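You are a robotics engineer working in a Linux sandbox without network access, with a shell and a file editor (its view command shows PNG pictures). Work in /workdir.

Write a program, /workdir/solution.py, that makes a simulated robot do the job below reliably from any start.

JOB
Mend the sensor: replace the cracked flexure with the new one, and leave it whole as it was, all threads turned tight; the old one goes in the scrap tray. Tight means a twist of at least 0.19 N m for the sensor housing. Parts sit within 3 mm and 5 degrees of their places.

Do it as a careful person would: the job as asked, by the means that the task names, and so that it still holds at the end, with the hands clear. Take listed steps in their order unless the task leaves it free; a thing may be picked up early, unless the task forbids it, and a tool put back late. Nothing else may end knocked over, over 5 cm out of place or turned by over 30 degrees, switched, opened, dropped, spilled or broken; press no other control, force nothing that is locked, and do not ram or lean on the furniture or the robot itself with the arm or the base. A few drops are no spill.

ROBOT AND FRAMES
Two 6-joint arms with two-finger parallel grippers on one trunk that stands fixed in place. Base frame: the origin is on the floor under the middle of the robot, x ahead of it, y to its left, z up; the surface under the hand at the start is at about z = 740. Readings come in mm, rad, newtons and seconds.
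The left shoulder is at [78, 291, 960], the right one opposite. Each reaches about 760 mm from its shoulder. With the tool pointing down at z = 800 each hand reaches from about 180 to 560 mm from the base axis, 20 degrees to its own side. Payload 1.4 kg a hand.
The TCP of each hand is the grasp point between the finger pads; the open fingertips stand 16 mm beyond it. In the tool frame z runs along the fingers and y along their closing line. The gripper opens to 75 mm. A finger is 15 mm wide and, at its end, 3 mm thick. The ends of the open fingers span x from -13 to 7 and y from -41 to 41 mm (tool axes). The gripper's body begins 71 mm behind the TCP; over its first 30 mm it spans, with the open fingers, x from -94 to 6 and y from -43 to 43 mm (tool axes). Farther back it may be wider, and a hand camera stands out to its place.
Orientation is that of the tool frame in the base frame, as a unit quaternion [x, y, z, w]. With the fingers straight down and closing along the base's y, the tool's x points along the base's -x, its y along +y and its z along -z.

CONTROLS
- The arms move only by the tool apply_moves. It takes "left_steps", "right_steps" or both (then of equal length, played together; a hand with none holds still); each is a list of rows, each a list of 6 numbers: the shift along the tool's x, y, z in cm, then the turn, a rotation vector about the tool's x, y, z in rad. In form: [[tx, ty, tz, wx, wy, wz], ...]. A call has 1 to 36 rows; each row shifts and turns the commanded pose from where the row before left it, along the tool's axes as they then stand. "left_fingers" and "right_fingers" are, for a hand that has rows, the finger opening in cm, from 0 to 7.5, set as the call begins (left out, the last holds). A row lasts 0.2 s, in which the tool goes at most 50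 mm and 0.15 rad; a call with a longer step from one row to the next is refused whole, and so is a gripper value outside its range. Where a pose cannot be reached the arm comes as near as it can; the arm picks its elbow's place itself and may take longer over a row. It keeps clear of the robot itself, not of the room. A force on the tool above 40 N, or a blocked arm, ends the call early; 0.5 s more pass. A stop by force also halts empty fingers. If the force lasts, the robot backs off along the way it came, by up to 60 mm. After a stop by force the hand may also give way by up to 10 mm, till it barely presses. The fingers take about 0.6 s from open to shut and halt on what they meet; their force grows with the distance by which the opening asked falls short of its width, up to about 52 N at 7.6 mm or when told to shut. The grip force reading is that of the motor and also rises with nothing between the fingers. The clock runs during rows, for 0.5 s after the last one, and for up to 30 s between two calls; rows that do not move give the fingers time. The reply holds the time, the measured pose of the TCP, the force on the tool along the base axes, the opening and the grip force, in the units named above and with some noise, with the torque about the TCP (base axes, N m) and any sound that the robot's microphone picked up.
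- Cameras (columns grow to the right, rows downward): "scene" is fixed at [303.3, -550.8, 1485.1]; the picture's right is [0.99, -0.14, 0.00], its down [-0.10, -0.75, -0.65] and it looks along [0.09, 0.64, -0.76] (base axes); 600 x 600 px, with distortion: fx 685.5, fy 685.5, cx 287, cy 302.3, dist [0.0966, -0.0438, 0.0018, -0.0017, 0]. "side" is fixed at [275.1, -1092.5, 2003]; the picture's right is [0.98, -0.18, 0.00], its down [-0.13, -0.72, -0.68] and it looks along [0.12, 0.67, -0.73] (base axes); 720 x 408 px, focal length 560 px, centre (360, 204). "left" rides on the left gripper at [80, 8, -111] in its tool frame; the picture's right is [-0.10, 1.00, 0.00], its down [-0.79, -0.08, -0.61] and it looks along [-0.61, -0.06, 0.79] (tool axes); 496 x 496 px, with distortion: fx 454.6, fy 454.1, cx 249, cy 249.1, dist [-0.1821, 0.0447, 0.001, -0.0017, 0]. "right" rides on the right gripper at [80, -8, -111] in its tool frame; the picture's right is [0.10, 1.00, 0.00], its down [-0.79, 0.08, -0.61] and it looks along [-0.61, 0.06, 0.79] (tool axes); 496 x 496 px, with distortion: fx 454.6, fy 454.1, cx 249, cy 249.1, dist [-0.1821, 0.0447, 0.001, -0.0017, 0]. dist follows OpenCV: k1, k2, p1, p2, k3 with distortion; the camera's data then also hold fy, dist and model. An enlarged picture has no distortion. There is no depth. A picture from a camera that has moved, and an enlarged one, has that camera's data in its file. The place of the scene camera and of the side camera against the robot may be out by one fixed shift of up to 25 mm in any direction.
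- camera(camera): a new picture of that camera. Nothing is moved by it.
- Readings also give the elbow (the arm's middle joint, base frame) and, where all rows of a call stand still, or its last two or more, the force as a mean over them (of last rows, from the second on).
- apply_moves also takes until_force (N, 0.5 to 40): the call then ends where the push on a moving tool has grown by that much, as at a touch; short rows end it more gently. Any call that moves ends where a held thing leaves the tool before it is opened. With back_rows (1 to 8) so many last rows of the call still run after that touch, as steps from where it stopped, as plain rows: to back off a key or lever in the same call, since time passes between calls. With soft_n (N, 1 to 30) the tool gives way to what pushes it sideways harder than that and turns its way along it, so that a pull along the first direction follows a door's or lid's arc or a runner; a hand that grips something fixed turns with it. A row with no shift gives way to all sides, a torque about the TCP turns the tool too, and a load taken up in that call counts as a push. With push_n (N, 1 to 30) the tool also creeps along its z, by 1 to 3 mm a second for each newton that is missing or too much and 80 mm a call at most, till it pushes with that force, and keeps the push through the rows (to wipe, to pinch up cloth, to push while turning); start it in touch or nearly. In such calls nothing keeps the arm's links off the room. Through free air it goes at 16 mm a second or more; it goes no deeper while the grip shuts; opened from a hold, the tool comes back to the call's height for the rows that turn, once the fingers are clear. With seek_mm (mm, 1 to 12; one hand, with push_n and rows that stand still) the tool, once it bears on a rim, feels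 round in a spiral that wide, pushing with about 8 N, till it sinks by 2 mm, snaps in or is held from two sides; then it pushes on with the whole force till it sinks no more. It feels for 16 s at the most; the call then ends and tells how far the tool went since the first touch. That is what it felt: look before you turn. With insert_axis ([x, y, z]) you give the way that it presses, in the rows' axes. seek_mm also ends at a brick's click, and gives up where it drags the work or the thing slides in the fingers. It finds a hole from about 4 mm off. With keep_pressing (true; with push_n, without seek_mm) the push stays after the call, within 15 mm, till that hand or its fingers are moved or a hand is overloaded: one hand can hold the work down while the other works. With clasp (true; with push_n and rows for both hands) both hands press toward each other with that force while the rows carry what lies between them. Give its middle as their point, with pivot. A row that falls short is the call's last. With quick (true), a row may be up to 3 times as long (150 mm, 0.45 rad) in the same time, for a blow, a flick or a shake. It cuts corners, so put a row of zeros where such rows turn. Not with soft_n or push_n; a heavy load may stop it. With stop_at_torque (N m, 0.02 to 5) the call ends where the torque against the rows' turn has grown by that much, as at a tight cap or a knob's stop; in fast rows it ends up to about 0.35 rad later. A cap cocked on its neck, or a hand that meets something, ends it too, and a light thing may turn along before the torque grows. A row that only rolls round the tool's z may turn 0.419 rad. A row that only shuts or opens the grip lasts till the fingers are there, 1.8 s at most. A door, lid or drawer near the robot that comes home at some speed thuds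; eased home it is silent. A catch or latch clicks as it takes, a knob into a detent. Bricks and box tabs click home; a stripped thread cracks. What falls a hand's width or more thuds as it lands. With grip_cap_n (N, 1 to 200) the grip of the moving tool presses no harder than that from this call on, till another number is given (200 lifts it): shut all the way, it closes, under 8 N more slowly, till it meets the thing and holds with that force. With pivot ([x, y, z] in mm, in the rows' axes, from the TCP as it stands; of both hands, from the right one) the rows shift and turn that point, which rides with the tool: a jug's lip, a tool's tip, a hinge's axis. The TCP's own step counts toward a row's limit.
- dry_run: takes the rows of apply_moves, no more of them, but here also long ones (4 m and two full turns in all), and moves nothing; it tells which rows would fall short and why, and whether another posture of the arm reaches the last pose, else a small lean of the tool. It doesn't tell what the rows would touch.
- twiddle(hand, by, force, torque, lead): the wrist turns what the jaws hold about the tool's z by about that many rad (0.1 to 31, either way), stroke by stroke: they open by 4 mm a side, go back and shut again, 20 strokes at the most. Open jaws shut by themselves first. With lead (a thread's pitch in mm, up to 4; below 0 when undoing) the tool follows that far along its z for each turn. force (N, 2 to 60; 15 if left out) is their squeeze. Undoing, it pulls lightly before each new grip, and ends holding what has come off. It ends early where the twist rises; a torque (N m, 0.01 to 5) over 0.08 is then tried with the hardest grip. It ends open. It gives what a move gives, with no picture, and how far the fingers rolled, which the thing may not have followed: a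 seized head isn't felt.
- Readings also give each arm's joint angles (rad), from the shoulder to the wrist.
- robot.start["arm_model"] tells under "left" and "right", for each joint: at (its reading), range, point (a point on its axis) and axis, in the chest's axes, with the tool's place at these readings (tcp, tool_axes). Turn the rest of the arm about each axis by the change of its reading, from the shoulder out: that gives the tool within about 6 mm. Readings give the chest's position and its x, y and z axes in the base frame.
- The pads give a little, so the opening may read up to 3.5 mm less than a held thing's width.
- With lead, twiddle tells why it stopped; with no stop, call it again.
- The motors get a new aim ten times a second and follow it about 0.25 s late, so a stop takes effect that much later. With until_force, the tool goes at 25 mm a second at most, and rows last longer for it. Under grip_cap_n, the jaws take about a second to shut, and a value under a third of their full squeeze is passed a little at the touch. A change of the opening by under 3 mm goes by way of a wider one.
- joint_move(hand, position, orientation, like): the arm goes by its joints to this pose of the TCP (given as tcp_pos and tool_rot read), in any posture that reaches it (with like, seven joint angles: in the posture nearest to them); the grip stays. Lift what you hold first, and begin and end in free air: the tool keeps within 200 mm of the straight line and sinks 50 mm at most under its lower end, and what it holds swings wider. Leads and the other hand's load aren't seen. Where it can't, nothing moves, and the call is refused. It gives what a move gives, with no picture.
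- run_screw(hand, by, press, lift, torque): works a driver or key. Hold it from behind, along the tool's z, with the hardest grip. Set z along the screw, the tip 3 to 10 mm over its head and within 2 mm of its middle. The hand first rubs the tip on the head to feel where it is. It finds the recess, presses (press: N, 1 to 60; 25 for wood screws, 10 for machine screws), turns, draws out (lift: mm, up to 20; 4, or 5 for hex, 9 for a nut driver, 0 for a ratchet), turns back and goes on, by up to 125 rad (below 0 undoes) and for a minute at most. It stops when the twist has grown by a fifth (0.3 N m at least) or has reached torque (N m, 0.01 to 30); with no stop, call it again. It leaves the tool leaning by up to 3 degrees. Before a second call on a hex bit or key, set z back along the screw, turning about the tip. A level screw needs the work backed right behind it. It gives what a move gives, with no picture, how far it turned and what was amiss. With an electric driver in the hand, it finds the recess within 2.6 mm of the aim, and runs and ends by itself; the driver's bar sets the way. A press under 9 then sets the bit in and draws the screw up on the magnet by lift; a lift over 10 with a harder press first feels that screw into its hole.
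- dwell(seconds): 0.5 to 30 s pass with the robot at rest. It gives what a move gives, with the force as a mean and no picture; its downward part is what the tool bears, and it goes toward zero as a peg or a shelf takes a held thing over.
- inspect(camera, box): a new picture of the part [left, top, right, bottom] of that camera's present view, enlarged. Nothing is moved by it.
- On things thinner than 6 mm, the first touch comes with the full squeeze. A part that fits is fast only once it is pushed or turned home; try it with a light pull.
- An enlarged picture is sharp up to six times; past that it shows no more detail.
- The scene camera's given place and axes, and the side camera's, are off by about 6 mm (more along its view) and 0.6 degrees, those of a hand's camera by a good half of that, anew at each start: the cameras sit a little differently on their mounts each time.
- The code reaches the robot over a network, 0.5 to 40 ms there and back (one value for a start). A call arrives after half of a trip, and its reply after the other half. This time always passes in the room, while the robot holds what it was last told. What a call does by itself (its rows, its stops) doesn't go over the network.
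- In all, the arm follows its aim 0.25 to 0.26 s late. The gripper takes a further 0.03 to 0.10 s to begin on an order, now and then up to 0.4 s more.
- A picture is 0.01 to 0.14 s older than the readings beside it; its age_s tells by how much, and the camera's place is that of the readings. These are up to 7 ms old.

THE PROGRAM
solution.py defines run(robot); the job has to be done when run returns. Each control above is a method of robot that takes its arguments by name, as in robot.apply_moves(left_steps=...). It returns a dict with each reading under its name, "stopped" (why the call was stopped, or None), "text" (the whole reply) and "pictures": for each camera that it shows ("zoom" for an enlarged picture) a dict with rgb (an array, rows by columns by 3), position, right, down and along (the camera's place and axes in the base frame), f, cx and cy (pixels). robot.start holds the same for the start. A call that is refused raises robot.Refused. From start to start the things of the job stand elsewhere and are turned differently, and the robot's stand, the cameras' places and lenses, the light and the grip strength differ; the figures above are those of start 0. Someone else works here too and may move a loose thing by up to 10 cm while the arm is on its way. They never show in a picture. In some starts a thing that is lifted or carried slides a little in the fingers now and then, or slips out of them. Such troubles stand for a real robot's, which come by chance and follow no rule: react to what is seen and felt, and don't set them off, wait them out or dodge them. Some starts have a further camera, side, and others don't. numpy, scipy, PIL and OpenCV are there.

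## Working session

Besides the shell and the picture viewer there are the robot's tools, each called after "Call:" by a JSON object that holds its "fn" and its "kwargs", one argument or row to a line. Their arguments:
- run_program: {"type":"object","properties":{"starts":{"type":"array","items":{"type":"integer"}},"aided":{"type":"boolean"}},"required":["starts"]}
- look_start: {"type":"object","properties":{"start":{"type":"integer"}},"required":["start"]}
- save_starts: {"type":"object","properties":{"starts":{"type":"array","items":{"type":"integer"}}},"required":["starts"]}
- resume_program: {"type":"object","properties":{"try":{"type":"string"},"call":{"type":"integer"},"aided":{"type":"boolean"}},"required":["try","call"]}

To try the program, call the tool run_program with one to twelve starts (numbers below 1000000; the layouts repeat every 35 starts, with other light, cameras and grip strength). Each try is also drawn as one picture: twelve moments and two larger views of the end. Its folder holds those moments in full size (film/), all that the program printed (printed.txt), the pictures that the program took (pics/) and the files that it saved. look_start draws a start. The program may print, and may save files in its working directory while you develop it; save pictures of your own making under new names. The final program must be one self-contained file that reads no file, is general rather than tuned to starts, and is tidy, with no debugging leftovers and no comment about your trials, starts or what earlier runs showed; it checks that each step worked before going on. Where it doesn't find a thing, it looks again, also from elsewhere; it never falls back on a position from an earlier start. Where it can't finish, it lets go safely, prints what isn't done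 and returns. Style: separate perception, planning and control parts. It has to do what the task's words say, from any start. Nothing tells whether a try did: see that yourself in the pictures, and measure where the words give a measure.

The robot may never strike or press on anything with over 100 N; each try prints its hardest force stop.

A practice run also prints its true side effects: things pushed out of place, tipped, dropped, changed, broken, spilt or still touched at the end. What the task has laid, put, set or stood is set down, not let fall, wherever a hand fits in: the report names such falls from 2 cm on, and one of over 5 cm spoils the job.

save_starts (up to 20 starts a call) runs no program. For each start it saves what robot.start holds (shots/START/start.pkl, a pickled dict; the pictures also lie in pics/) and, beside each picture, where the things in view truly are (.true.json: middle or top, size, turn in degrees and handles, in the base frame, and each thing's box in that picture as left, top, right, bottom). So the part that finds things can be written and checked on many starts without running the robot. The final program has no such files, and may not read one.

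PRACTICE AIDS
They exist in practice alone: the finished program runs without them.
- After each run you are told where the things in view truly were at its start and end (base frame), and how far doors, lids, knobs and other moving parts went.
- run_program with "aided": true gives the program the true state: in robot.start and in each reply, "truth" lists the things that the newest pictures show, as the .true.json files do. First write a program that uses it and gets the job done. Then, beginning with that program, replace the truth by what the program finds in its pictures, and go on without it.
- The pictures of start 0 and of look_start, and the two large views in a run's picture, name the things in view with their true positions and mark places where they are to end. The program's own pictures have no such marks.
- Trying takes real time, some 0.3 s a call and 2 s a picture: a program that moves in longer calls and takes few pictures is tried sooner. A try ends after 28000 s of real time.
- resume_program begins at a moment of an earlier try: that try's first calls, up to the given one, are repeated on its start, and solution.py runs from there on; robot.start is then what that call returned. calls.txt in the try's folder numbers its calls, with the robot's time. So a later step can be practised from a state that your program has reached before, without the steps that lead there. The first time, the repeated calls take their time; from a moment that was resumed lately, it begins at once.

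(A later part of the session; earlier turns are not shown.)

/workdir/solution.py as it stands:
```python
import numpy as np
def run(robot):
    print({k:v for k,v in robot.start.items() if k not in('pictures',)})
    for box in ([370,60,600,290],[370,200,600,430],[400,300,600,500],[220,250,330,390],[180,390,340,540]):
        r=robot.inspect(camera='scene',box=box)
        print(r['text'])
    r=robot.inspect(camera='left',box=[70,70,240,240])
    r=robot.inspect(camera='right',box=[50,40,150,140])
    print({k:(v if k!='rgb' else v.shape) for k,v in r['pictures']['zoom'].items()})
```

View /workdir/runs/002_start0/pics/001_zoom.png

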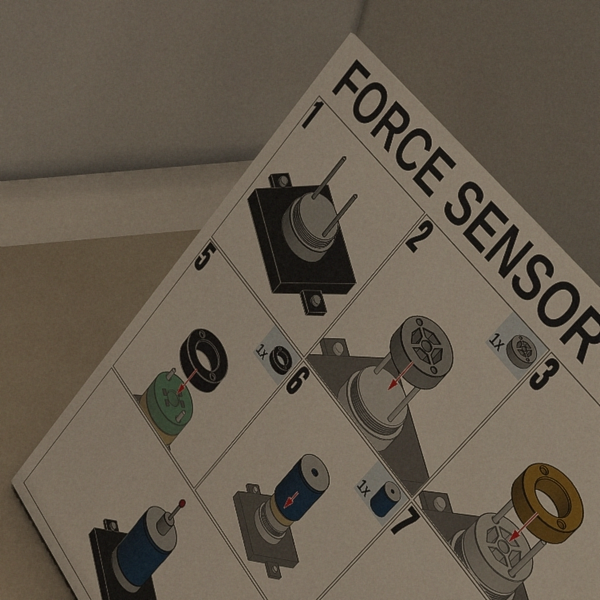

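View /workdir/runs/002_start0/pics/002_zoom.png

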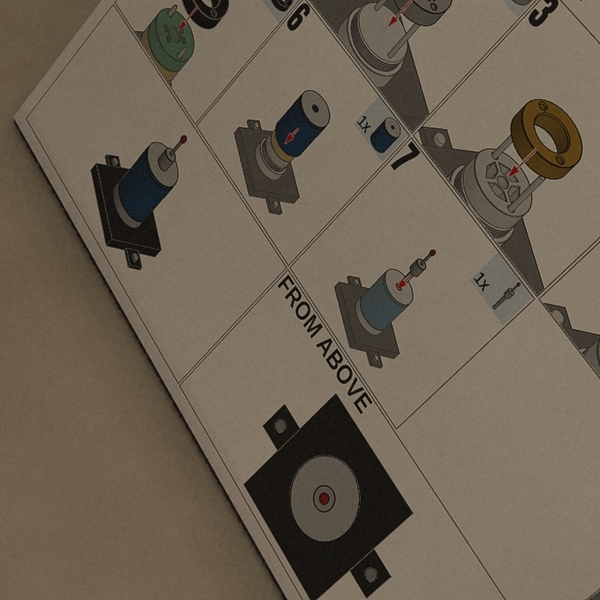

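View /workdir/runs/002_start0/pics/004_zoom.png

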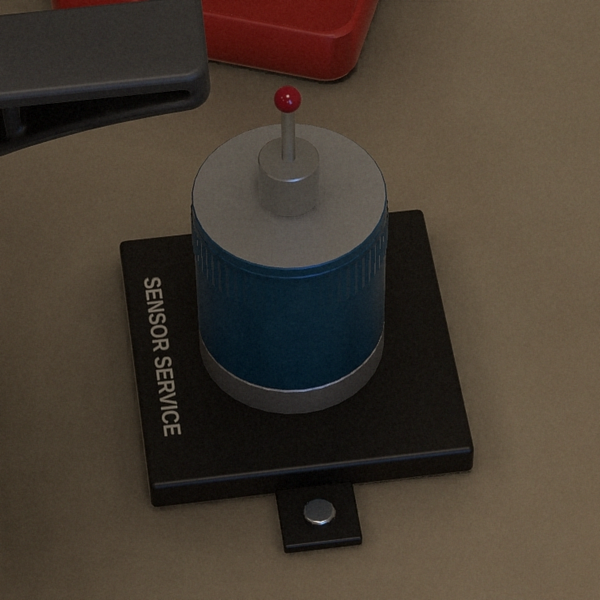

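View /workdir/runs/002_start0/pics/005_zoom.png

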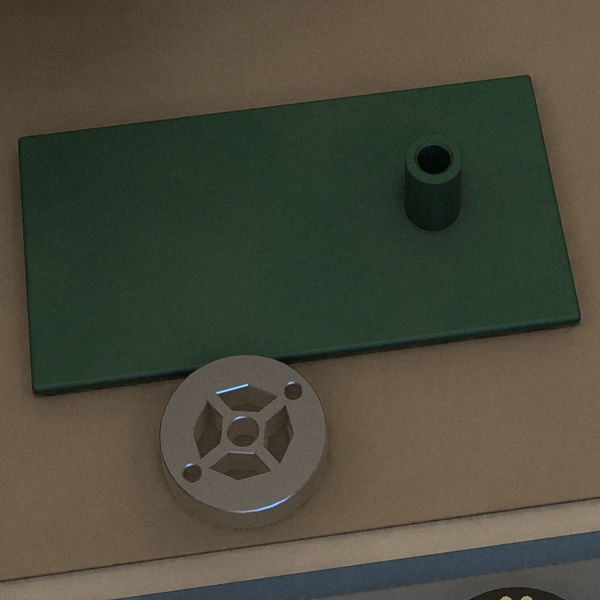

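View /workdir/runs/002_start0/pics/006_zoom.png

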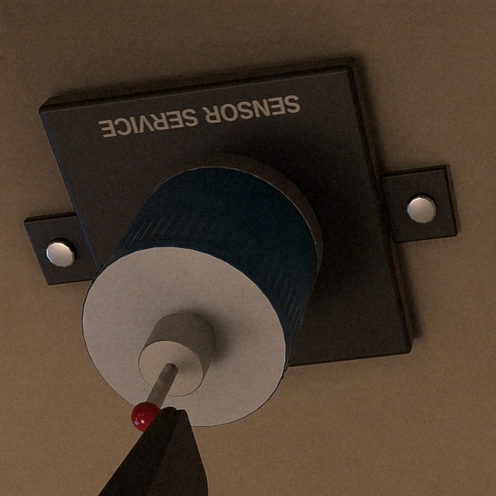

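View /workdir/runs/002_start0/pics/007_zoom.png

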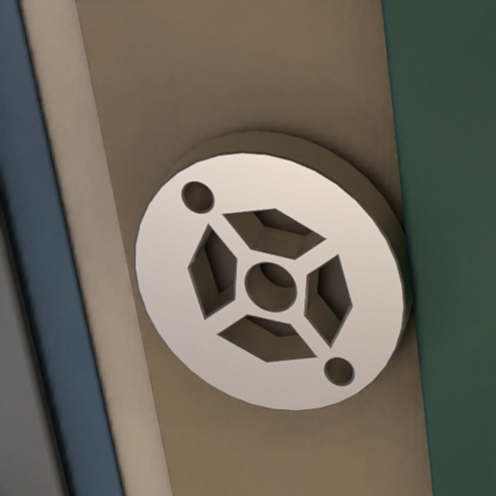

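View /workdir/runs/002_start0/film.png

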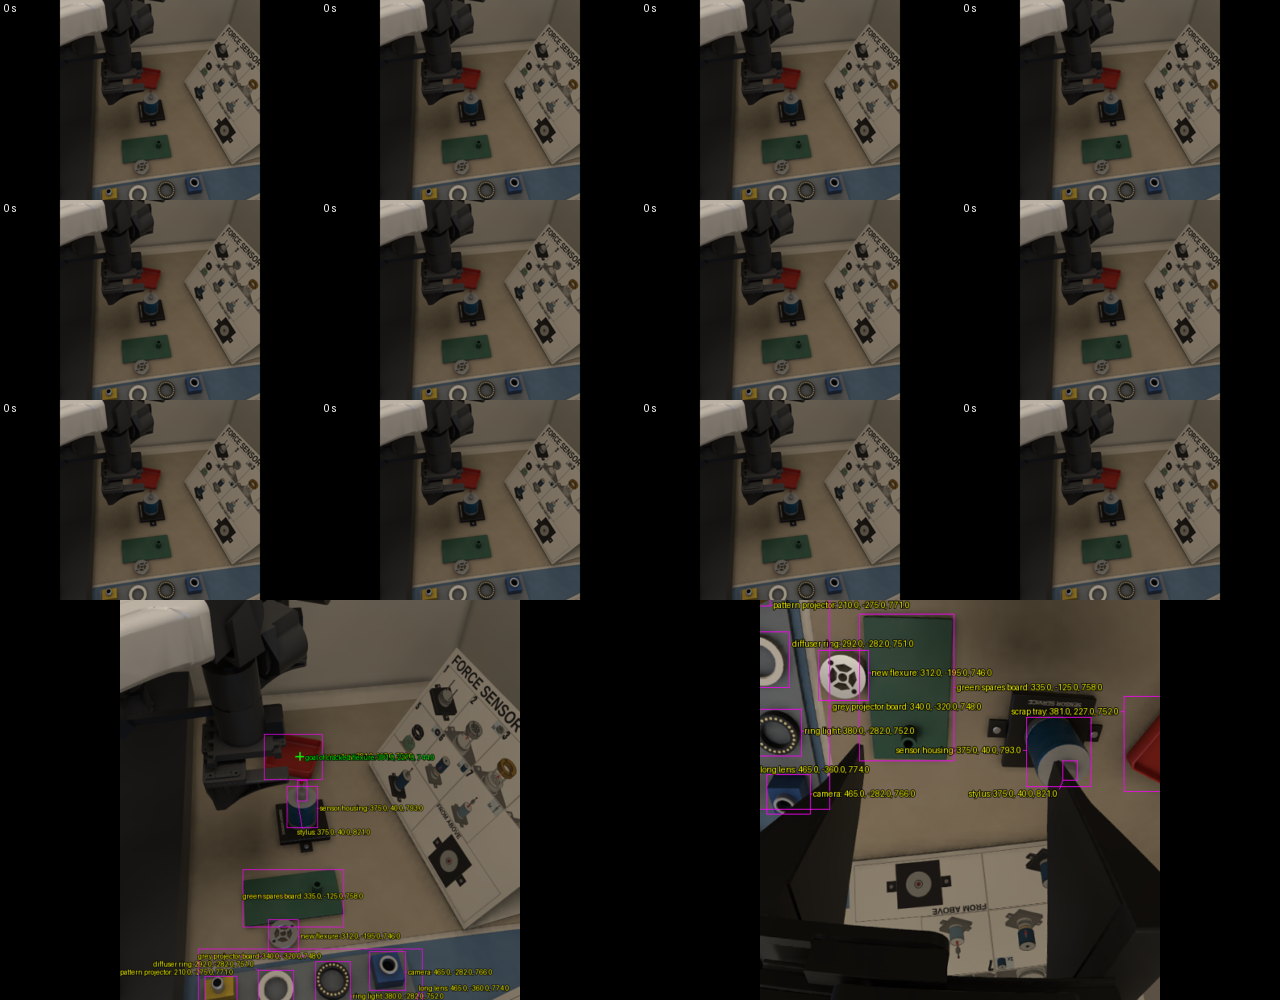

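```bash
cd /workdir; cat > /tmp/a.py <<'EOF'
import json,pickle,glob,cv2,numpy as np
ims=[]
for s in range(20):
    st=pickle.load(open(f'shots/{s}/start.pkl','rb'))
    T={}
    for f in glob.glob(f'shots/{s}/pics/*.true.json'):
        for t in json.load(open(f))['things']:
            if 'centre' in t: T[t['name']]=t
    print(s, list(st['pictures']), st['left_tcp_pos'], st['right_tcp_pos'], st['chest position'], st['pictures']['scene']['position'])
    for n in ['new flexure','stylus','sensor housing','green spares board','scrap tray','grey projector board']:
        if n in T: print('    ',n,T[n]['centre'],T[n]['size'],T[n]['yaw'],T[n]['foot_top_z'])
    print('     others',[n for n in T if n not in ['new flexure','stylus','sensor housing','green spares board','scrap tray','grey projector board','pattern projector','diffuser ring','ring light','marker ball','knurled nut','spacer','camera','lens cap','long lens']])
    im=cv2.resize(st['pictures']['scene']['rgb'],(400,400),interpolation=cv2.INTER_AREA)[:,:,::-1].copy()
    cv2.putText(im,str(s),(5,25),0,0.9,(0,255,255),2)
    ims.append(im)
cv2.imwrite('/tmp/m.png',np.vstack([np.hstack(ims[i*5:i*5+5]) for i in range(4)]))
EOF
python3 /tmp/a.py
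```

```text
0 ['scene', 'right', 'left', 'side'] [299.6, 147.5, 1022.6] [253.8, -101.6, 1022.3] [-0.1, 0.1, 960.0] [ 303.3 -550.8 1485.1]
     new flexure [312.0, -195.0, 746.0] [50.0, 50.0, 12.0] 34.0 [740.0, 752.0]
     stylus [375.0, 40.0, 821.0] [18.0, 18.0, 91.0] -90.0 [776.0, 867.0]
     sensor housing [375.0, 40.0, 793.0] [58.0, 58.0, 58.0] -90.0 [764.0, 822.0]
     green spares board [335.0, -125.0, 758.0] [90.0, 170.0, 36.0] -90.0 [740.0, 776.0]
     scrap tray [381.0, 227.0, 752.0] [110.0, 110.0, 25.0] -113.0 [740.0, 765.0]
     grey projector board [340.0, -320.0, 748.0] [150.0, 330.0, 16.0] -90.0 [740.0, 756.0]
     others []
1 ['scene', 'right', 'left', 'side'] [260.1, 83.0, 1022.3] [289.0, -167.0, 1022.3] [-0.0, -0.1, 960.1] [ 622.3 -578.5 1398.3]
     new flexure [222.0, -186.0, 752.0] [50.0, 50.0, 12.0] -80.0 [746.0, 758.0]
     stylus [375.0, -10.0, 821.0] [18.0, 18.0, 91.0] -90.0 [776.0, 867.0]
     sensor housing [375.0, -10.0, 793.0] [58.0, 58.0, 58.0] -90.0 [764.0, 822.0]
     green spares board [289.0, -198.0, 758.0] [90.0, 170.0, 36.0] -89.0 [740.0, 776.0]
     scrap tray [429.0, 149.0, 752.0] [110.0, 110.0, 25.0] -119.0 [740.0, 765.0]
     grey projector board [340.0, -370.0, 748.0] [150.0, 330.0, 16.0] -90.0 [740.0, 756.0]
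     others []
2 ['scene', 'right', 'left', 'side'] [297.8, 150.9, 1022.5] [261.9, -80.1, 1022.1] [0.1, 0.1, 960.0] [ -14.6 -821.2 1636.4]
     new flexure [340.0, -44.0, 746.0] [50.0, 50.0, 12.0] -123.0 [740.0, 752.0]
     stylus [475.0, -10.0, 821.0] [18.0, 18.0, 91.0] -90.0 [776.0, 867.0]
     sensor housing [475.0, -10.0, 793.0] [58.0, 58.0, 58.0] -90.0 [764.0, 822.0]
     green spares board [435.0, -175.0, 758.0] [90.0, 170.0, 36.0] -90.0 [740.0, 776.0]
     scrap tray [538.0, 127.0, 752.0] [110.0, 110.0, 25.0] -119.0 [740.0, 765.0]
     grey projector board [440.0, -370.0, 748.0] [150.0, 330.0, 16.0] -90.0 [740.0, 756.0]
     others []
3 ['scene', 'right', 'left', 'side'] [303.9, 251.9, 1022.1] [264.1, -70.6, 1022.6] [0.1, -0.1, 960.0] [ 684.2 -241.2 1529.5]
     new flexure [254.0, 36.0, 746.0] [50.0, 50.0, 12.0] 126.0 [740.0, 752.0]
     stylus [375.0, 40.0, 821.0] [18.0, 18.0, 91.0] -90.0 [776.0, 867.0]
     sensor housing [375.0, 40.0, 793.0] [58.0, 58.0, 58.0] -90.0 [764.0, 822.0]
     green spares board [335.0, -125.0, 758.0] [90.0, 170.0, 36.0] -90.0 [740.0, 776.0]
     scrap tray [434.0, 246.0, 752.0] [110.0, 110.0, 25.0] -82.0 [740.0, 765.0]
     grey projector board [340.0, -320.0, 748.0] [150.0, 330.0, 16.0] -90.0 [740.0, 756.0]
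     others []
4 ['scene', 'right', 'left', 'side'] [277.2, 345.2, 1022.0] [399.8, -301.5, 884.7] [-0.1, -0.1, 960.0] [  42.7 -485.8 1534.5]
     new flexure [284.0, 106.0, 746.0] [50.0, 50.0, 12.0] -111.0 [740.0, 752.0]
     stylus [425.0, 140.0, 821.0] [18.0, 18.0, 91.0] -90.0 [776.0, 867.0]
     sensor housing [425.0, 140.0, 793.0] [58.0, 58.0, 58.0] -90.0 [764.0, 822.0]
     grey projector board [390.0, -220.0, 748.0] [150.0, 330.0, 16.0] -90.0 [740.0, 756.0]
     others ['camera head base', 'face plate']
5 ['scene', 'right', 'left', 'side'] [278.8, 184.4, 1022.2] [400.0, -298.8, 884.5] [-0.2, -0.1, 960.0] [ 180.2 -719.2 1340.6]
     new flexure [322.0, 188.0, 746.0] [50.0, 50.0, 12.0] 129.0 [740.0, 752.0]
     stylus [375.0, 40.0, 821.0] [18.0, 18.0, 91.0] -90.0 [776.0, 867.0]
     sensor housing [375.0, 40.0, 793.0] [58.0, 58.0, 58.0] -90.0 [764.0, 822.0]
     green spares board [335.0, -125.0, 758.0] [90.0, 170.0, 36.0] -90.0 [740.0, 776.0]
     scrap tray [441.0, 195.0, 752.0] [110.0, 110.0, 25.0] -82.0 [740.0, 765.0]
     grey projector board [340.0, -320.0, 748.0] [150.0, 330.0, 16.0] -90.0 [740.0, 756.0]
     others ['face plate', 'camera head base']
6 ['scene', 'right', 'left', 'side'] [298.6, 148.7, 1022.4] [262.1, -80.1, 1022.0] [0.1, -0.1, 960.2] [ 154.1 -626.3 1367.7]
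     new flexure [283.0, -84.0, 746.0] [50.0, 50.0, 12.0] 104.0 [740.0, 752.0]
     stylus [425.0, -10.0, 821.0] [18.0, 18.0, 91.0] -90.0 [776.0, 867.0]
     sensor housing [425.0, -10.0, 793.0] [58.0, 58.0, 58.0] -90.0 [764.0, 822.0]
     green spares board [385.0, -175.0, 758.0] [90.0, 170.0, 36.0] -90.0 [740.0, 776.0]
     scrap tray [486.0, 167.0, 752.0] [110.0, 110.0, 25.0] -114.0 [740.0, 765.0]
     grey projector board [390.0, -370.0, 748.0] [150.0, 330.0, 16.0] -90.0 [740.0, 756.0]
     others []
7 ['scene', 'right', 'left', 'side'] [308.8, 245.9, 1022.1] [399.8, -301.1, 884.4] [-0.1, 0.1, 960.0] [ -647.5 -1268.8  2205. ]
     new flexure [284.0, 65.0, 746.0] [50.0, 50.0, 12.0] -90.0 [740.0, 752.0]
     stylus [375.0, 90.0, 821.0] [18.0, 18.0, 91.0] -90.0 [776.0, 867.0]
     sensor housing [375.0, 90.0, 793.0] [58.0, 58.0, 58.0] -90.0 [764.0, 822.0]
     grey projector board [340.0, -270.0, 748.0] [150.0, 330.0, 16.0] -90.0 [740.0, 756.0]
     others ['face plate', 'camera head base']
8 ['scene', 'right', 'left', 'side'] [292.3, 163.6, 1022.0] [264.3, -453.3, 1019.6] [0.1, -0.0, 960.1] [ 154.5 -582.2 1653.3]
     new flexure [363.0, -24.0, 746.0] [50.0, 50.0, 12.0] -13.0 [740.0, 752.0]
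     stylus [475.0, -10.0, 821.0] [18.0, 18.0, 91.0] -90.0 [776.0, 867.0]
     sensor housing [475.0, -10.0, 793.0] [58.0, 58.0, 58.0] -90.0 [764.0, 822.0]
     scrap tray [527.0, 147.0, 752.0] [110.0, 110.0, 25.0] -91.0 [740.0, 765.0]
     grey projector board [440.0, -370.0, 748.0] [150.0, 330.0, 16.0] -90.0 [740.0, 756.0]
     others ['camera head base']
9 ['scene', 'right', 'left', 'side'] [275.2, 189.0, 1022.3] [397.5, -300.4, 885.0] [0.1, -0.0, 960.2] [ -64.8 -429.3 1456.3]
     new flexure [462.0, 20.0, 746.0] [50.0, 50.0, 12.0] 109.0 [740.0, 752.0]
     stylus [375.0, 90.0, 821.0] [18.0, 18.0, 91.0] -90.0 [776.0, 867.0]
     sensor housing [375.0, 90.0, 793.0] [58.0, 58.0, 58.0] -90.0 [764.0, 822.0]
     grey projector board [340.0, -270.0, 748.0] [150.0, 330.0, 16.0] -90.0 [740.0, 756.0]
     others ['face plate', 'camera head base']
10 ['scene', 'right', 'left', 'side'] [301.3, 143.3, 1022.1] [254.5, -99.2, 1022.4] [-0.1, 0.2, 960.0] [ 544.4 -492.5 1357.1]
     new flexure [468.0, -64.0, 746.0] [50.0, 50.0, 12.0] -106.0 [740.0, 752.0]
     stylus [375.0, 40.0, 821.0] [18.0, 18.0, 91.0] -90.0 [776.0, 867.0]
     sensor housing [375.0, 40.0, 793.0] [58.0, 58.0, 58.0] -90.0 [764.0, 822.0]
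     green spares board [335.0, -125.0, 758.0] [90.0, 170.0, 36.0] -90.0 [740.0, 776.0]
     scrap tray [393.0, 193.0, 752.0] [110.0, 110.0, 25.0] -112.0 [740.0, 765.0]
     grey projector board [340.0, -320.0, 748.0] [150.0, 330.0, 16.0] -90.0 [740.0, 756.0]
     others ['force sensor leaflet']
11 ['scene', 'right', 'left', 'side'] [277.8, 183.6, 1022.3] [399.8, -299.4, 884.9] [-0.1, 0.1, 960.1] [-1.0000e-01 -4.2450e+02  1.5483e+03]
     new flexure [372.0, -96.0, 752.0] [50.0, 50.0, 12.0] -172.0 [746.0, 758.0]
     stylus [425.0, 90.0, 821.0] [18.0, 18.0, 91.0] -90.0 [776.0, 867.0]
     sensor housing [425.0, 90.0, 793.0] [58.0, 58.0, 58.0] -90.0 [764.0, 822.0]
     green spares board [379.0, -69.0, 758.0] [90.0, 170.0, 36.0] -110.0 [740.0, 776.0]
     grey projector board [390.0, -270.0, 748.0] [150.0, 330.0, 16.0] -90.0 [740.0, 756.0]
     others ['camera head base', 'face plate', 'face plate rest']
12 ['scene', 'right', 'left', 'side'] [257.7, 89.1, 1022.4] [260.6, -80.3, 1022.6] [-0.2, -0.1, 960.0] [ -579.6 -1198.1  2148.8]
     new flexure [385.0, -99.0, 746.0] [50.0, 50.0, 12.0] 54.0 [740.0, 752.0]
     stylus [475.0, -10.0, 821.0] [18.0, 18.0, 91.0] -90.0 [776.0, 867.0]
     sensor housing [475.0, -10.0, 793.0] [58.0, 58.0, 58.0] -90.0 [764.0, 822.0]
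     green spares board [435.0, -175.0, 758.0] [90.0, 170.0, 36.0] -90.0 [740.0, 776.0]
     scrap tray [481.0, 206.0, 752.0] [110.0, 110.0, 25.0] -100.0 [740.0, 765.0]
     grey projector board [440.0, -370.0, 748.0] [150.0, 330.0, 16.0] -90.0 [740.0, 756.0]
     others []
13 ['scene', 'right', 'left', 'side'] [255.0, 301.6, 1022.0] [399.1, -301.3, 884.5] [-0.2, 0.0, 960.0] [  35.8 -491.5 1612.1]
     new flexure [258.0, 212.0, 746.0] [50.0, 50.0, 12.0] -89.0 [740.0, 752.0]
     stylus [425.0, 140.0, 821.0] [18.0, 18.0, 91.0] -90.0 [776.0, 867.0]
     sensor housing [425.0, 140.0, 793.0] [58.0, 58.0, 58.0] -90.0 [764.0, 822.0]
     grey projector board [390.0, -220.0, 748.0] [150.0, 330.0, 16.0] -90.0 [740.0, 756.0]
     others ['camera head base', 'face plate']
14 ['scene', 'right', 'left', 'side'] [295.4, 262.0, 1022.0] [267.2, -56.1, 1021.5] [0.0, 0.1, 960.0] [ 222.8 -516.2 1329.2]
     new flexure [309.0, 96.0, 746.0] [50.0, 50.0, 12.0] 116.0 [740.0, 752.0]
     stylus [425.0, 90.0, 821.0] [18.0, 18.0, 91.0] -90.0 [776.0, 867.0]
     sensor housing [425.0, 90.0, 793.0] [58.0, 58.0, 58.0] -90.0 [764.0, 822.0]
     green spares board [385.0, -75.0, 758.0] [90.0, 170.0, 36.0] -90.0 [740.0, 776.0]
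     scrap tray [436.0, 244.0, 752.0] [110.0, 110.0, 25.0] -101.0 [740.0, 765.0]
     grey projector board [390.0, -270.0, 748.0] [150.0, 330.0, 16.0] -90.0 [740.0, 756.0]
     others []
15 ['scene', 'right', 'left', 'side'] [295.8, 156.0, 1022.2] [250.5, -111.1, 1022.1] [-0.2, -0.0, 960.0] [  26.   16. 1456.]
     new flexure [222.0, -146.0, 752.0] [50.0, 50.0, 12.0] 166.0 [746.0, 758.0]
     stylus [375.0, -10.0, 821.0] [18.0, 18.0, 91.0] -90.0 [776.0, 867.0]
     sensor housing [375.0, -10.0, 793.0] [58.0, 58.0, 58.0] -90.0 [764.0, 822.0]
     green spares board [252.0, -181.0, 758.0] [90.0, 170.0, 36.0] -76.0 [740.0, 776.0]
     scrap tray [392.0, 191.0, 752.0] [110.0, 110.0, 25.0] -116.0 [740.0, 765.0]
     grey projector board [340.0, -370.0, 748.0] [150.0, 330.0, 16.0] -90.0 [740.0, 756.0]
     others ['force sensor leaflet']
16 ['scene', 'right', 'left', 'side'] [253.0, 101.6, 1022.6] [252.9, -101.8, 1022.1] [-0.2, 0.1, 959.9] [ 214.5 -706.6 1389. ]
     new flexure [254.0, -233.0, 752.0] [50.0, 50.0, 12.0] -147.0 [738.0, 766.0]
     stylus [425.0, -10.0, 821.0] [18.0, 18.0, 91.0] -90.0 [776.0, 867.0]
     sensor housing [425.0, -10.0, 793.0] [58.0, 58.0, 58.0] -90.0 [764.0, 822.0]
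     green spares board [303.0, -181.0, 758.0] [90.0, 170.0, 36.0] -83.0 [740.0, 776.0]
     scrap tray [484.0, 169.0, 752.0] [110.0, 110.0, 25.0] -92.0 [740.0, 765.0]
     grey projector board [390.0, -370.0, 748.0] [150.0, 330.0, 16.0] -90.0 [740.0, 756.0]
     others []
17 ['scene', 'right', 'left', 'side'] [303.9, 139.1, 1022.5] [300.6, -147.6, 1022.4] [0.1, 0.0, 960.0] [ 300.6 -527.9 1433.6]
     new flexure [433.0, -156.0, 751.0] [50.0, 50.0, 12.0] -18.0 [739.0, 762.0]
     stylus [475.0, -10.0, 821.0] [18.0, 18.0, 91.0] -90.0 [776.0, 867.0]
     sensor housing [475.0, -10.0, 793.0] [58.0, 58.0, 58.0] -90.0 [764.0, 822.0]
     green spares board [406.0, -209.0, 758.0] [90.0, 170.0, 36.0] -90.0 [740.0, 776.0]
     scrap tray [516.0, 206.0, 752.0] [110.0, 110.0, 25.0] -95.0 [740.0, 765.0]
     grey projector board [440.0, -370.0, 748.0] [150.0, 330.0, 16.0] -90.0 [740.0, 756.0]
     others []
18 ['scene', 'right', 'left', 'side'] [254.5, 98.8, 1022.5] [261.8, -78.1, 1022.3] [-0.1, -0.1, 960.1] [  73.6 -486.4 1429.4]
     new flexure [243.0, -64.0, 746.0] [50.0, 50.0, 12.0] -78.0 [740.0, 752.0]
     stylus [375.0, -10.0, 821.0] [18.0, 18.0, 91.0] -90.0 [776.0, 867.0]
     sensor housing [375.0, -10.0, 793.0] [58.0, 58.0, 58.0] -90.0 [764.0, 822.0]
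     green spares board [335.0, -175.0, 758.0] [90.0, 170.0, 36.0] -90.0 [740.0, 776.0]
     scrap tray [416.0, 175.0, 752.0] [110.0, 110.0, 25.0] -99.0 [740.0, 765.0]
     grey projector board [340.0, -370.0, 748.0] [150.0, 330.0, 16.0] -90.0 [740.0, 756.0]
     others ['force sensor leaflet']
19 ['scene', 'right', 'left', 'side'] [282.8, 179.0, 1022.2] [265.8, -62.8, 1022.5] [-0.1, -0.0, 960.1] [ 692.7  412.4 1603.7]
     new flexure [202.0, -129.0, 746.0] [50.0, 50.0, 12.0] -53.0 [740.0, 752.0]
     stylus [375.0, 90.0, 821.0] [18.0, 18.0, 91.0] -90.0 [776.0, 867.0]
     sensor housing [375.0, 90.0, 793.0] [58.0, 58.0, 58.0] -90.0 [764.0, 822.0]
     green spares board [335.0, -75.0, 758.0] [90.0, 170.0, 36.0] -90.0 [740.0, 776.0]
     scrap tray [449.0, 272.0, 752.0] [110.0, 110.0, 25.0] -127.0 [740.0, 765.0]
     grey projector board [340.0, -270.0, 748.0] [150.0, 330.0, 16.0] -90.0 [740.0, 756.0]
     others []
```

View /tmp/m.png

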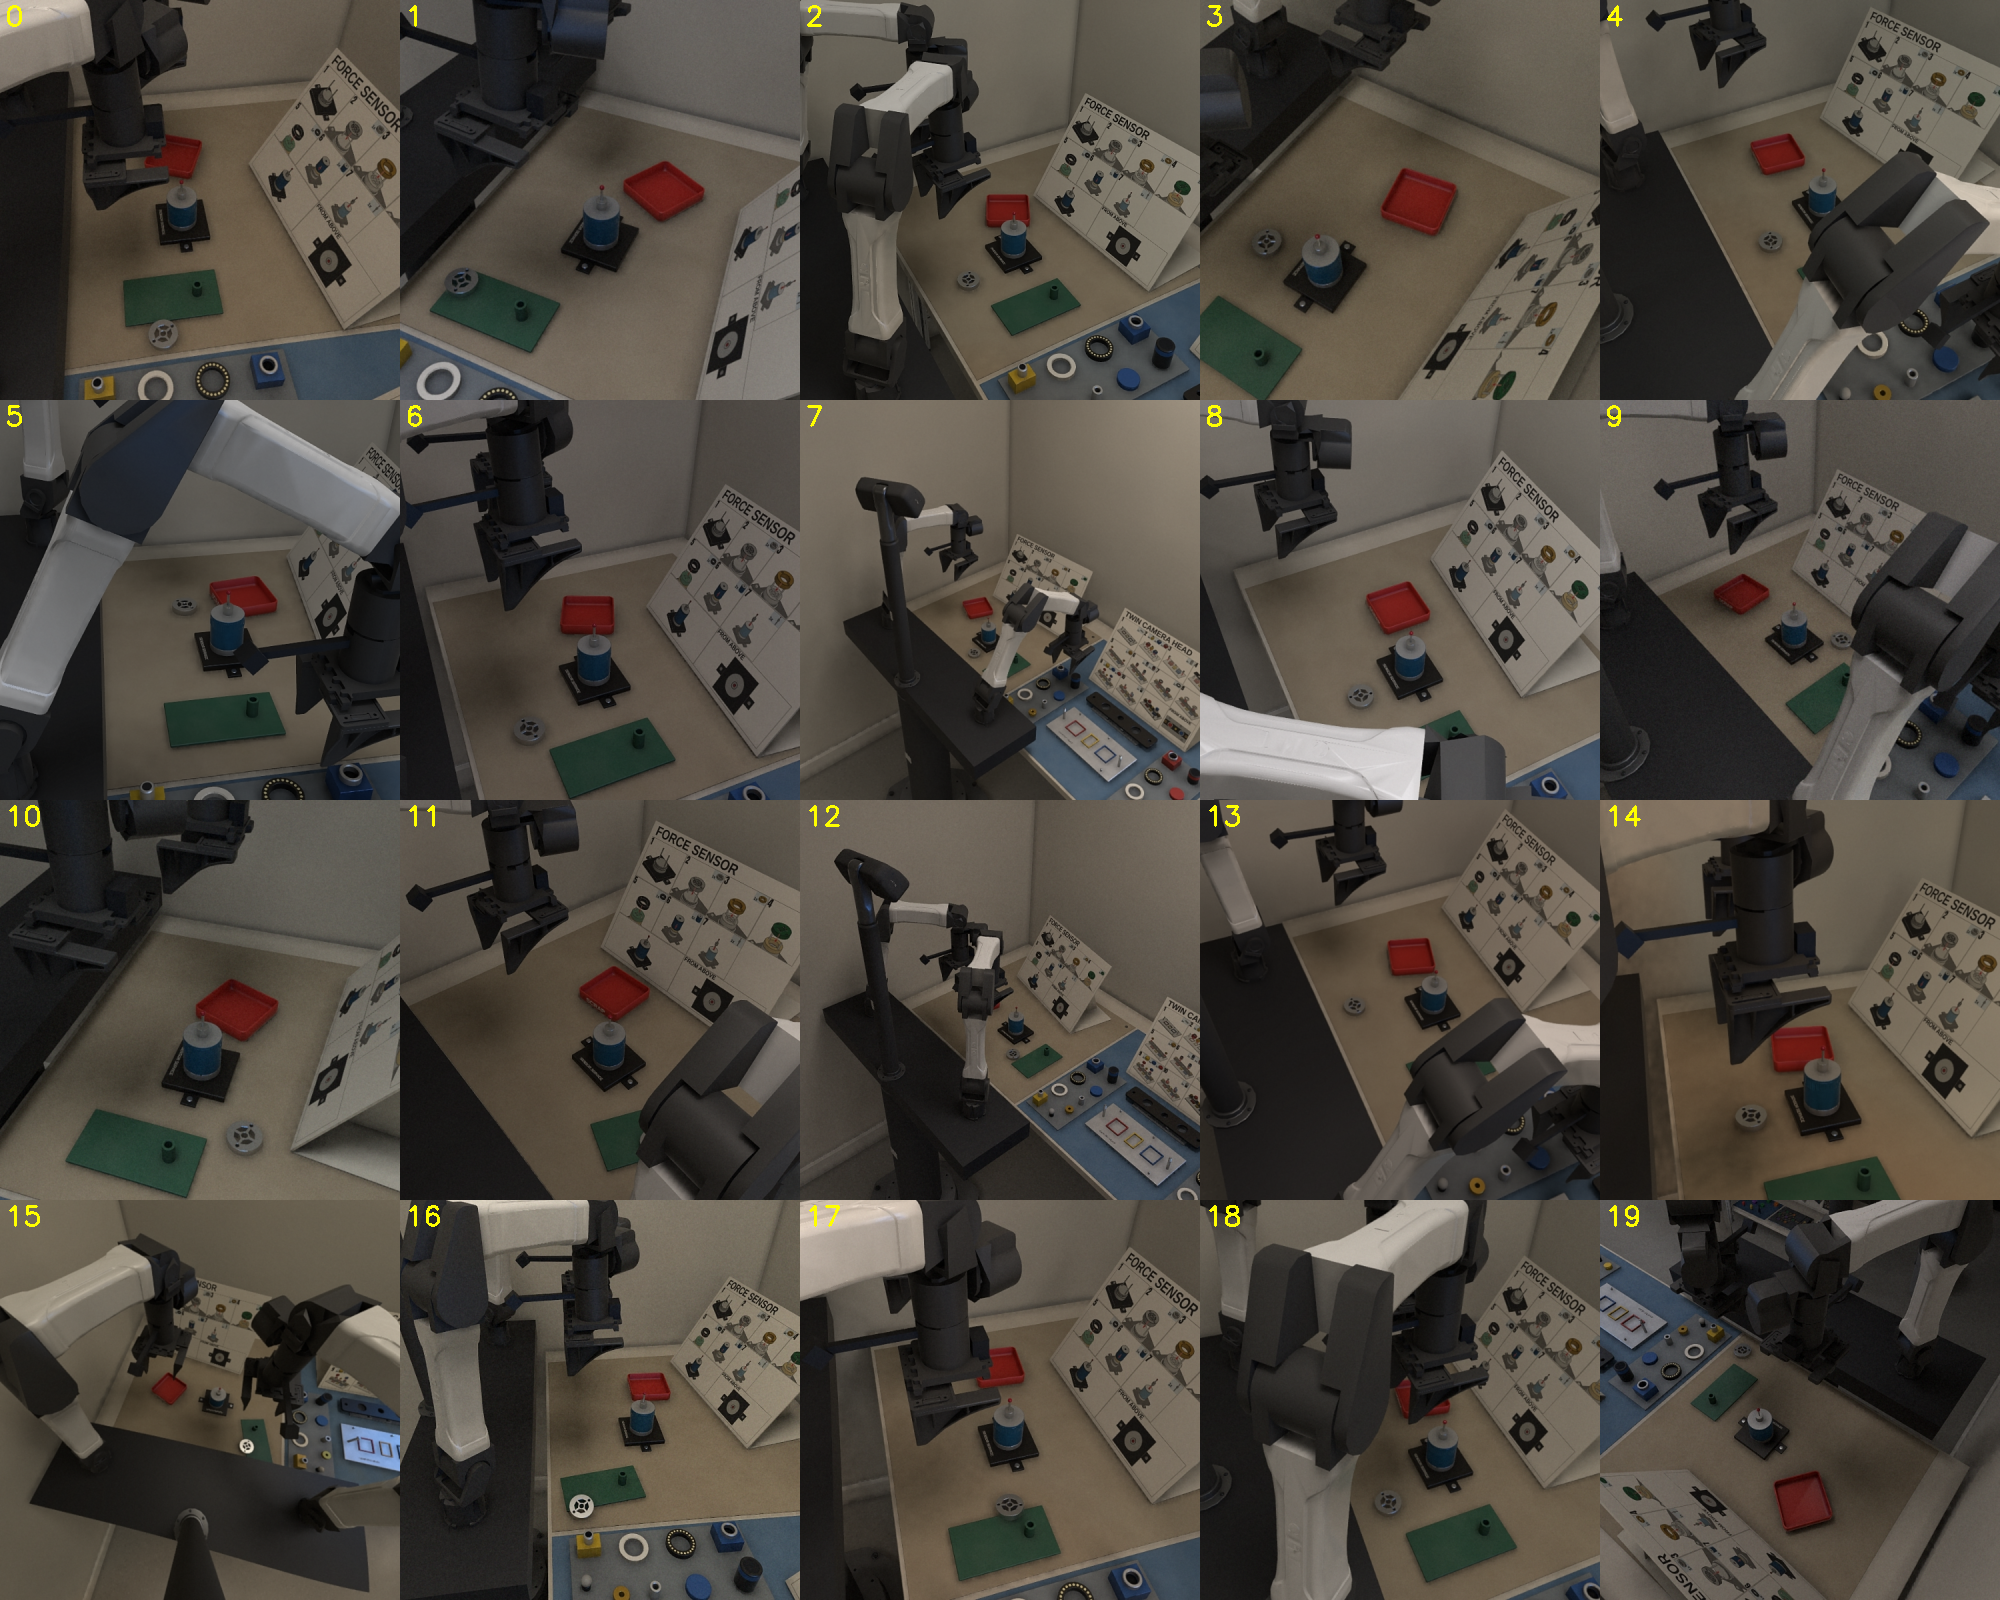

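```bash
cd /workdir; mkdir -p dev; cat > dev/base.py <<'EOF'
import numpy as np, pickle, time
from scipy.spatial.transform import Rotation as Rot
def Rz(a): return Rot.from_rotvec([0,0,a]).as_matrix()
DOWN=np.diag([-1.,1,-1])
def down(yaw): return Rz(yaw)@DOWN
class Arm:
    def __init__(s,robot,side,log):
        s.robot=robot; s.side=side; s.log=log; s.take(robot.start); s.cp=s.p.copy(); s.cR=s.R.copy()
    def take(s,r):
        s.r=r; k=s.side+'_'
        s.p=np.array(r[k+'tcp_pos'],float); s.R=Rot.from_quat(r[k+'tool_rot']).as_matrix()
        s.F=np.array(r[k+'force']); s.T=np.array(r[k+'torque']); s.gap=r[k+'finger_gap']; s.q=np.array(r[k+'joint angles']); s.gf=r[k+'grasp_force']
    def show(s,tag=''):
        e=Rot.from_matrix(s.R@s.cR.T).as_rotvec()
        print(f"{tag} {s.side} t={s.r['time_s']:.1f} p={s.p.round(1)} p-c={(s.p-s.cp).round(1)} rot={np.degrees(e).round(2)} F={s.F} T={s.T} gap={s.gap} gf={s.gf} q={s.q} stop={s.r['stopped']}")
    def go(s,p,R=None,step=30,rstep=0.12,hold=0,fingers=None,**kw):
        p=np.array(p,float); R=s.cR if R is None else R
        w=Rot.from_matrix(s.cR.T@R).as_rotvec()
        n=int(max(1,np.ceil(np.linalg.norm(p-s.cp)/step),np.ceil(np.linalg.norm(w)/rstep)))
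        d=(p-s.cp)/n; rows=[]; C=s.cR.copy(); dR=Rot.from_rotvec(w/n).as_matrix()
        for i in range(n):
            rows.append([float(x) for x in np.r_[C.T@d/10,w/n]]); C=C@dR
        rows+=[[0.]*6]*hold
        if fingers is not None: kw[s.side+'_fingers']=fingers/10
        for i in range(0,len(rows),36):
            r=s.robot.apply_moves(**{s.side+'_steps':rows[i:i+36]},**kw)
        s.cp=p; s.cR=R; s.take(r); return r
    def settle(s,p,R,n=3):
        for i in range(n):
            e=np.array(p)-s.p; w=Rot.from_matrix(R@s.R.T).as_rotvec()
            s.go(s.cp+e,Rot.from_rotvec(w).as_matrix()@s.cR,hold=1); s.show('  settle')
    def snap(s,tag):
        r=s.robot.camera(camera=s.side); pic=r['pictures'][s.side]
        s.log.append(dict(tag=tag,side=s.side,pic=dict(pic),p=s.p,R=s.R,q=s.q,cp=s.cp,cR=s.cR,gap=s.gap))
        return pic
EOF
cat > dev/e1.py <<'EOF'
def run(robot):
    log=[]
    L=Arm(robot,'left',log); Rr=Arm(robot,'right',log)
    t=time.time()
    r=Rr.go([280,-250,960],down(0)); Rr.show(); print(time.time()-t, r.keys(), list(r['pictures']), r['text'])
    t=time.time()
    r=L.go([340,60,930],down(0)); L.show(); print(time.time()-t)
    r=robot.camera(camera='left'); print(r.keys(), r['text'])
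    for yaw in (0,-0.6,-1.2,0.5):
        for z in (900,):
            L.go([375,40,z],down(yaw)); L.show(); L.settle([375,40,z],down(yaw)); L.snap(f'{yaw}')
    L.go([375,40,900],down(0)); L.show(); L.snap('back')
    for i in range(6):
        L.go(L.cp+[1,0,0]); L.show('x+')
    for i in range(10):
        L.go(L.cp+[-1,0,0]); L.show('x-')
    for i in range(6):
        L.go(L.cp+[0,1,0]); L.show('y+')
    for i in range(10):
        L.go(L.cp+[0,-1,0]); L.show('y-')
    for i in range(8):
        L.go(L.cp+[0,0,1]); L.show('z+')
    for i in range(10):
        L.go(L.cp+[0,0,-1]); L.show('z-')
    L.go(L.cp,fingers=0,hold=4); L.show('shut'); L.snap('shut')
    L.go(L.cp,fingers=50,hold=4); L.show('50'); L.snap('50')
    print(time.time()-t)
    pickle.dump(log,open('log.pkl','wb'))
EOF
cat dev/base.py dev/e1.py > solution.py
```

```text
(no output)
```

Call:
{"fn": "run_program", "kwargs": {
  "starts": [0]
}}

```text
start 0: the program ran to its end; ended at 65 s after 79 calls; force stops 0; side effects: none; picture: runs/003_start0/film.png
truly, at the start (base frame, mm): new flexure middle [312.0, -195.0, 746.0], turned 34.0 degrees; stylus middle [375.0, 40.0, 821.0], turned -90.0 degrees; sensor housing middle [375.0, 40.0, 793.0], turned -90.0 degrees; scrap tray top [381.0, 227.0, 744.0], turned -113.0 degrees; green spares board middle [335.0, -125.0, 758.0], turned -90.0 degrees; scrap tray middle [381.0, 227.0, 752.0], turned -113.0 degrees; pattern projector middle [210.0, -275.0, 771.0], turned -90.0 degrees; diffuser ring middle [292.0, -282.0, 751.0], turned -90.0 degrees; ring light middle [380.0, -282.0, 752.0], turned -90.0 degrees; marker ball middle [200.0, -340.0, 761.0], turned -90.0 degrees; grey projector board middle [340.0,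 -320.0, 748.0], turned -90.0 degrees; knurled nut middle [255.0, -365.0, 754.0], turned -90.0 degrees; spacer middle [310.0, -365.0, 761.0], turned -90.0 degrees; camera middle [465.0, -282.0, 766.0], turned -90.0 degrees; lens cap middle [385.0, -362.0, 752.0], turned -90.0 degrees; long lens middle [465.0, -360.0, 774.0], turned -90.0 degrees
truly, at the end (base frame, mm): new flexure middle [312.0, -195.0, 746.0], turned 34.0 degrees; stylus middle [375.0, 40.0, 821.0], turned -90.0 degrees; sensor housing middle [375.0, 40.0, 793.0], turned -90.0 degrees; scrap tray top [381.0, 227.0, 744.0], turned -113.0 degrees; pattern projector middle [210.0, -275.0, 771.0], turned -90.0 degrees; diffuser ring middle [292.0, -282.0, 751.0], turned -90.0 degrees; green spares board middle [335.0, -125.0, 758.0], turned -90.0 degrees; marker ball middle [200.0, -340.0, 761.0], turned -90.0 degrees; spacer middle [310.0, -365.0, 761.0], turned -90.0 degrees; ring light middle [380.0, -282.0, 752.0], turned -90.0 degrees; grey projector board middle [340.0, -320.0, 748.0], turned -90.0 degrees; knurled nut middle [255.0, -365.0, 754.0], turned -90.0 degrees; scrap tray middle [381.0, 227.0, 752.0], turned -113.0 degrees; lens cap middle [385.0, -362.0, 752.0], turned -90.0 degrees; camera middle [465.0, -282.0, 766.0], turned -90.0 degrees; long lens middle [465.0, -360.0, 774.0], turned -90.0 degrees
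 35.7 908.1] p-c=[ 1.1 -0.3  0.1] rot=[-0.23 -0.23  0.  ] F=[ 0.8 -0.6  0.3] T=[ 0.02 -0.02 -0.04] gap=74.9 gf=0.1 q=[0.639 0.702 0.    1.161 1.274 1.571 0.637] stop=None
z- left t=54.7 p=[371.7  36.  907.8] p-c=[0.7 0.  0.8] rot=[-0.11 -0.11  0.  ] F=[ 1.4 -0.3  0.7] T=[ 0.01  0.01 -0.03] gap=74.9 gf=0.1 q=[0.639 0.702 0.    1.162 1.274 1.571 0.637] stop=None
z- left t=55.5 p=[370.9  36.  906.2] p-c=[-0.1  0.   0.2] rot=[ 0.    0.   -0.11] F=[0.5 0.1 1.5] T=[ 0.04  0.04 -0.03] gap=74.9 gf=0.1 q=[0.639 0.702 0.    1.168 1.272 1.571 0.637] stop=None
z- left t=56.2 p=[370.7  35.9 906. ] p-c=[-0.3 -0.1  1. ] rot=[ 0.    0.11 -0.11] F=[ 2.  -0.5  2.2] T=[ 0.02  0.02 -0.04] gap=74.9 gf=0.1 q=[0.639 0.702 0.    1.168 1.272 1.569 0.637] stop=None
z- left t=57.0 p=[370.6  36.1 905.3] p-c=[-0.4  0.1  1.3] rot=[ 0.    0.11 -0.11] F=[1.7 0.3 0.9] T=[0.   0.03 0.02] gap=74.9 gf=0.1 q=[0.641 0.702 0.    1.173 1.267 1.569 0.637] stop=None
z- left t=57.7 p=[370.4  36.3 904.5] p-c=[-0.6  0.3  1.5] rot=[ 0.    0.11 -0.11] F=[ 3.9 -2.   2. ] T=[ 0.02  0.   -0.05] gap=74.9 gf=0.1 q=[0.639 0.702 0.    1.176 1.264 1.569 0.637] stop=None
z- left t=58.5 p=[370.3  37.1 902.4] p-c=[-0.7  1.1  0.4] rot=[0.11 0.23 0.  ] F=[ 2.7 -1.1  1. ] T=[0.04 0.03 0.  ] gap=74.9 gf=0.1 q=[0.639 0.702 0.    1.185 1.258 1.571 0.637] stop=None
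z- left t=59.2 p=[370.6  36.9 902.1] p-c=[-0.4  0.9  1.1] rot=[0.   0.11 0.  ] F=[ 0.5 -0.2  0.8] T=[0.01 0.01 0.  ] gap=74.9 gf=0.0 q=[0.639 0.702 0.    1.185 1.257 1.571 0.637] stop=None
z- left t=60.0 p=[370.1  36.7 901.4] p-c=[-0.9  0.7  1.4] rot=[ 0.    0.11 -0.11] F=[ 2.3 -1.3  1. ] T=[ 0.    0.01 -0.02] gap=74.9 gf=0.1 q=[0.639 0.702 0.    1.189 1.253 1.571 0.637] stop=None
z- left t=60.7 p=[370.8  36.5 900. ] p-c=[-0.2  0.5  1. ] rot=[0.   0.11 0.  ] F=[ 1.7 -1.2  1.4] T=[ 0.03 -0.01 -0.02] gap=74.9 gf=0.2 q=[0.639 0.702 0.    1.194 1.248 1.569 0.637] stop=None
z- left t=61.5 p=[370.5  36.5 898.4] p-c=[-0.5  0.5  0.4] rot=[ 0.    0.11 -0.11] F=[ 1.6 -0.8  1.7] T=[ 0.02  0.04 -0.01] gap=74.9 gf=0.0 q=[0.639 0.702 0.    1.197 1.243 1.571 0.639] stop=None
shut left t=63.4 p=[371.3  35.9 898.7] p-c=[ 0.3 -0.1  0.7] rot=[ 0.    0.   -0.11] F=[-2.   2.  -0.3] T=[0.01 0.02 0.  ] gap=0.0 gf=40.1 q=[0.639 0.707 0.    1.19  1.244 1.571 0.637] stop=None
50 left t=65.2 p=[370.3  36.7 897. ] p-c=[-0.7  0.7 -1. ] rot=[ 0.11  0.23 -0.11] F=[ 3.6 -1.9  1. ] T=[-0.02  0.03 -0.02] gap=49.6 gf=0.0 q=[0.639 0.705 0.    1.201 1.239 1.571 0.637] stop=None
58.3460795879364
```

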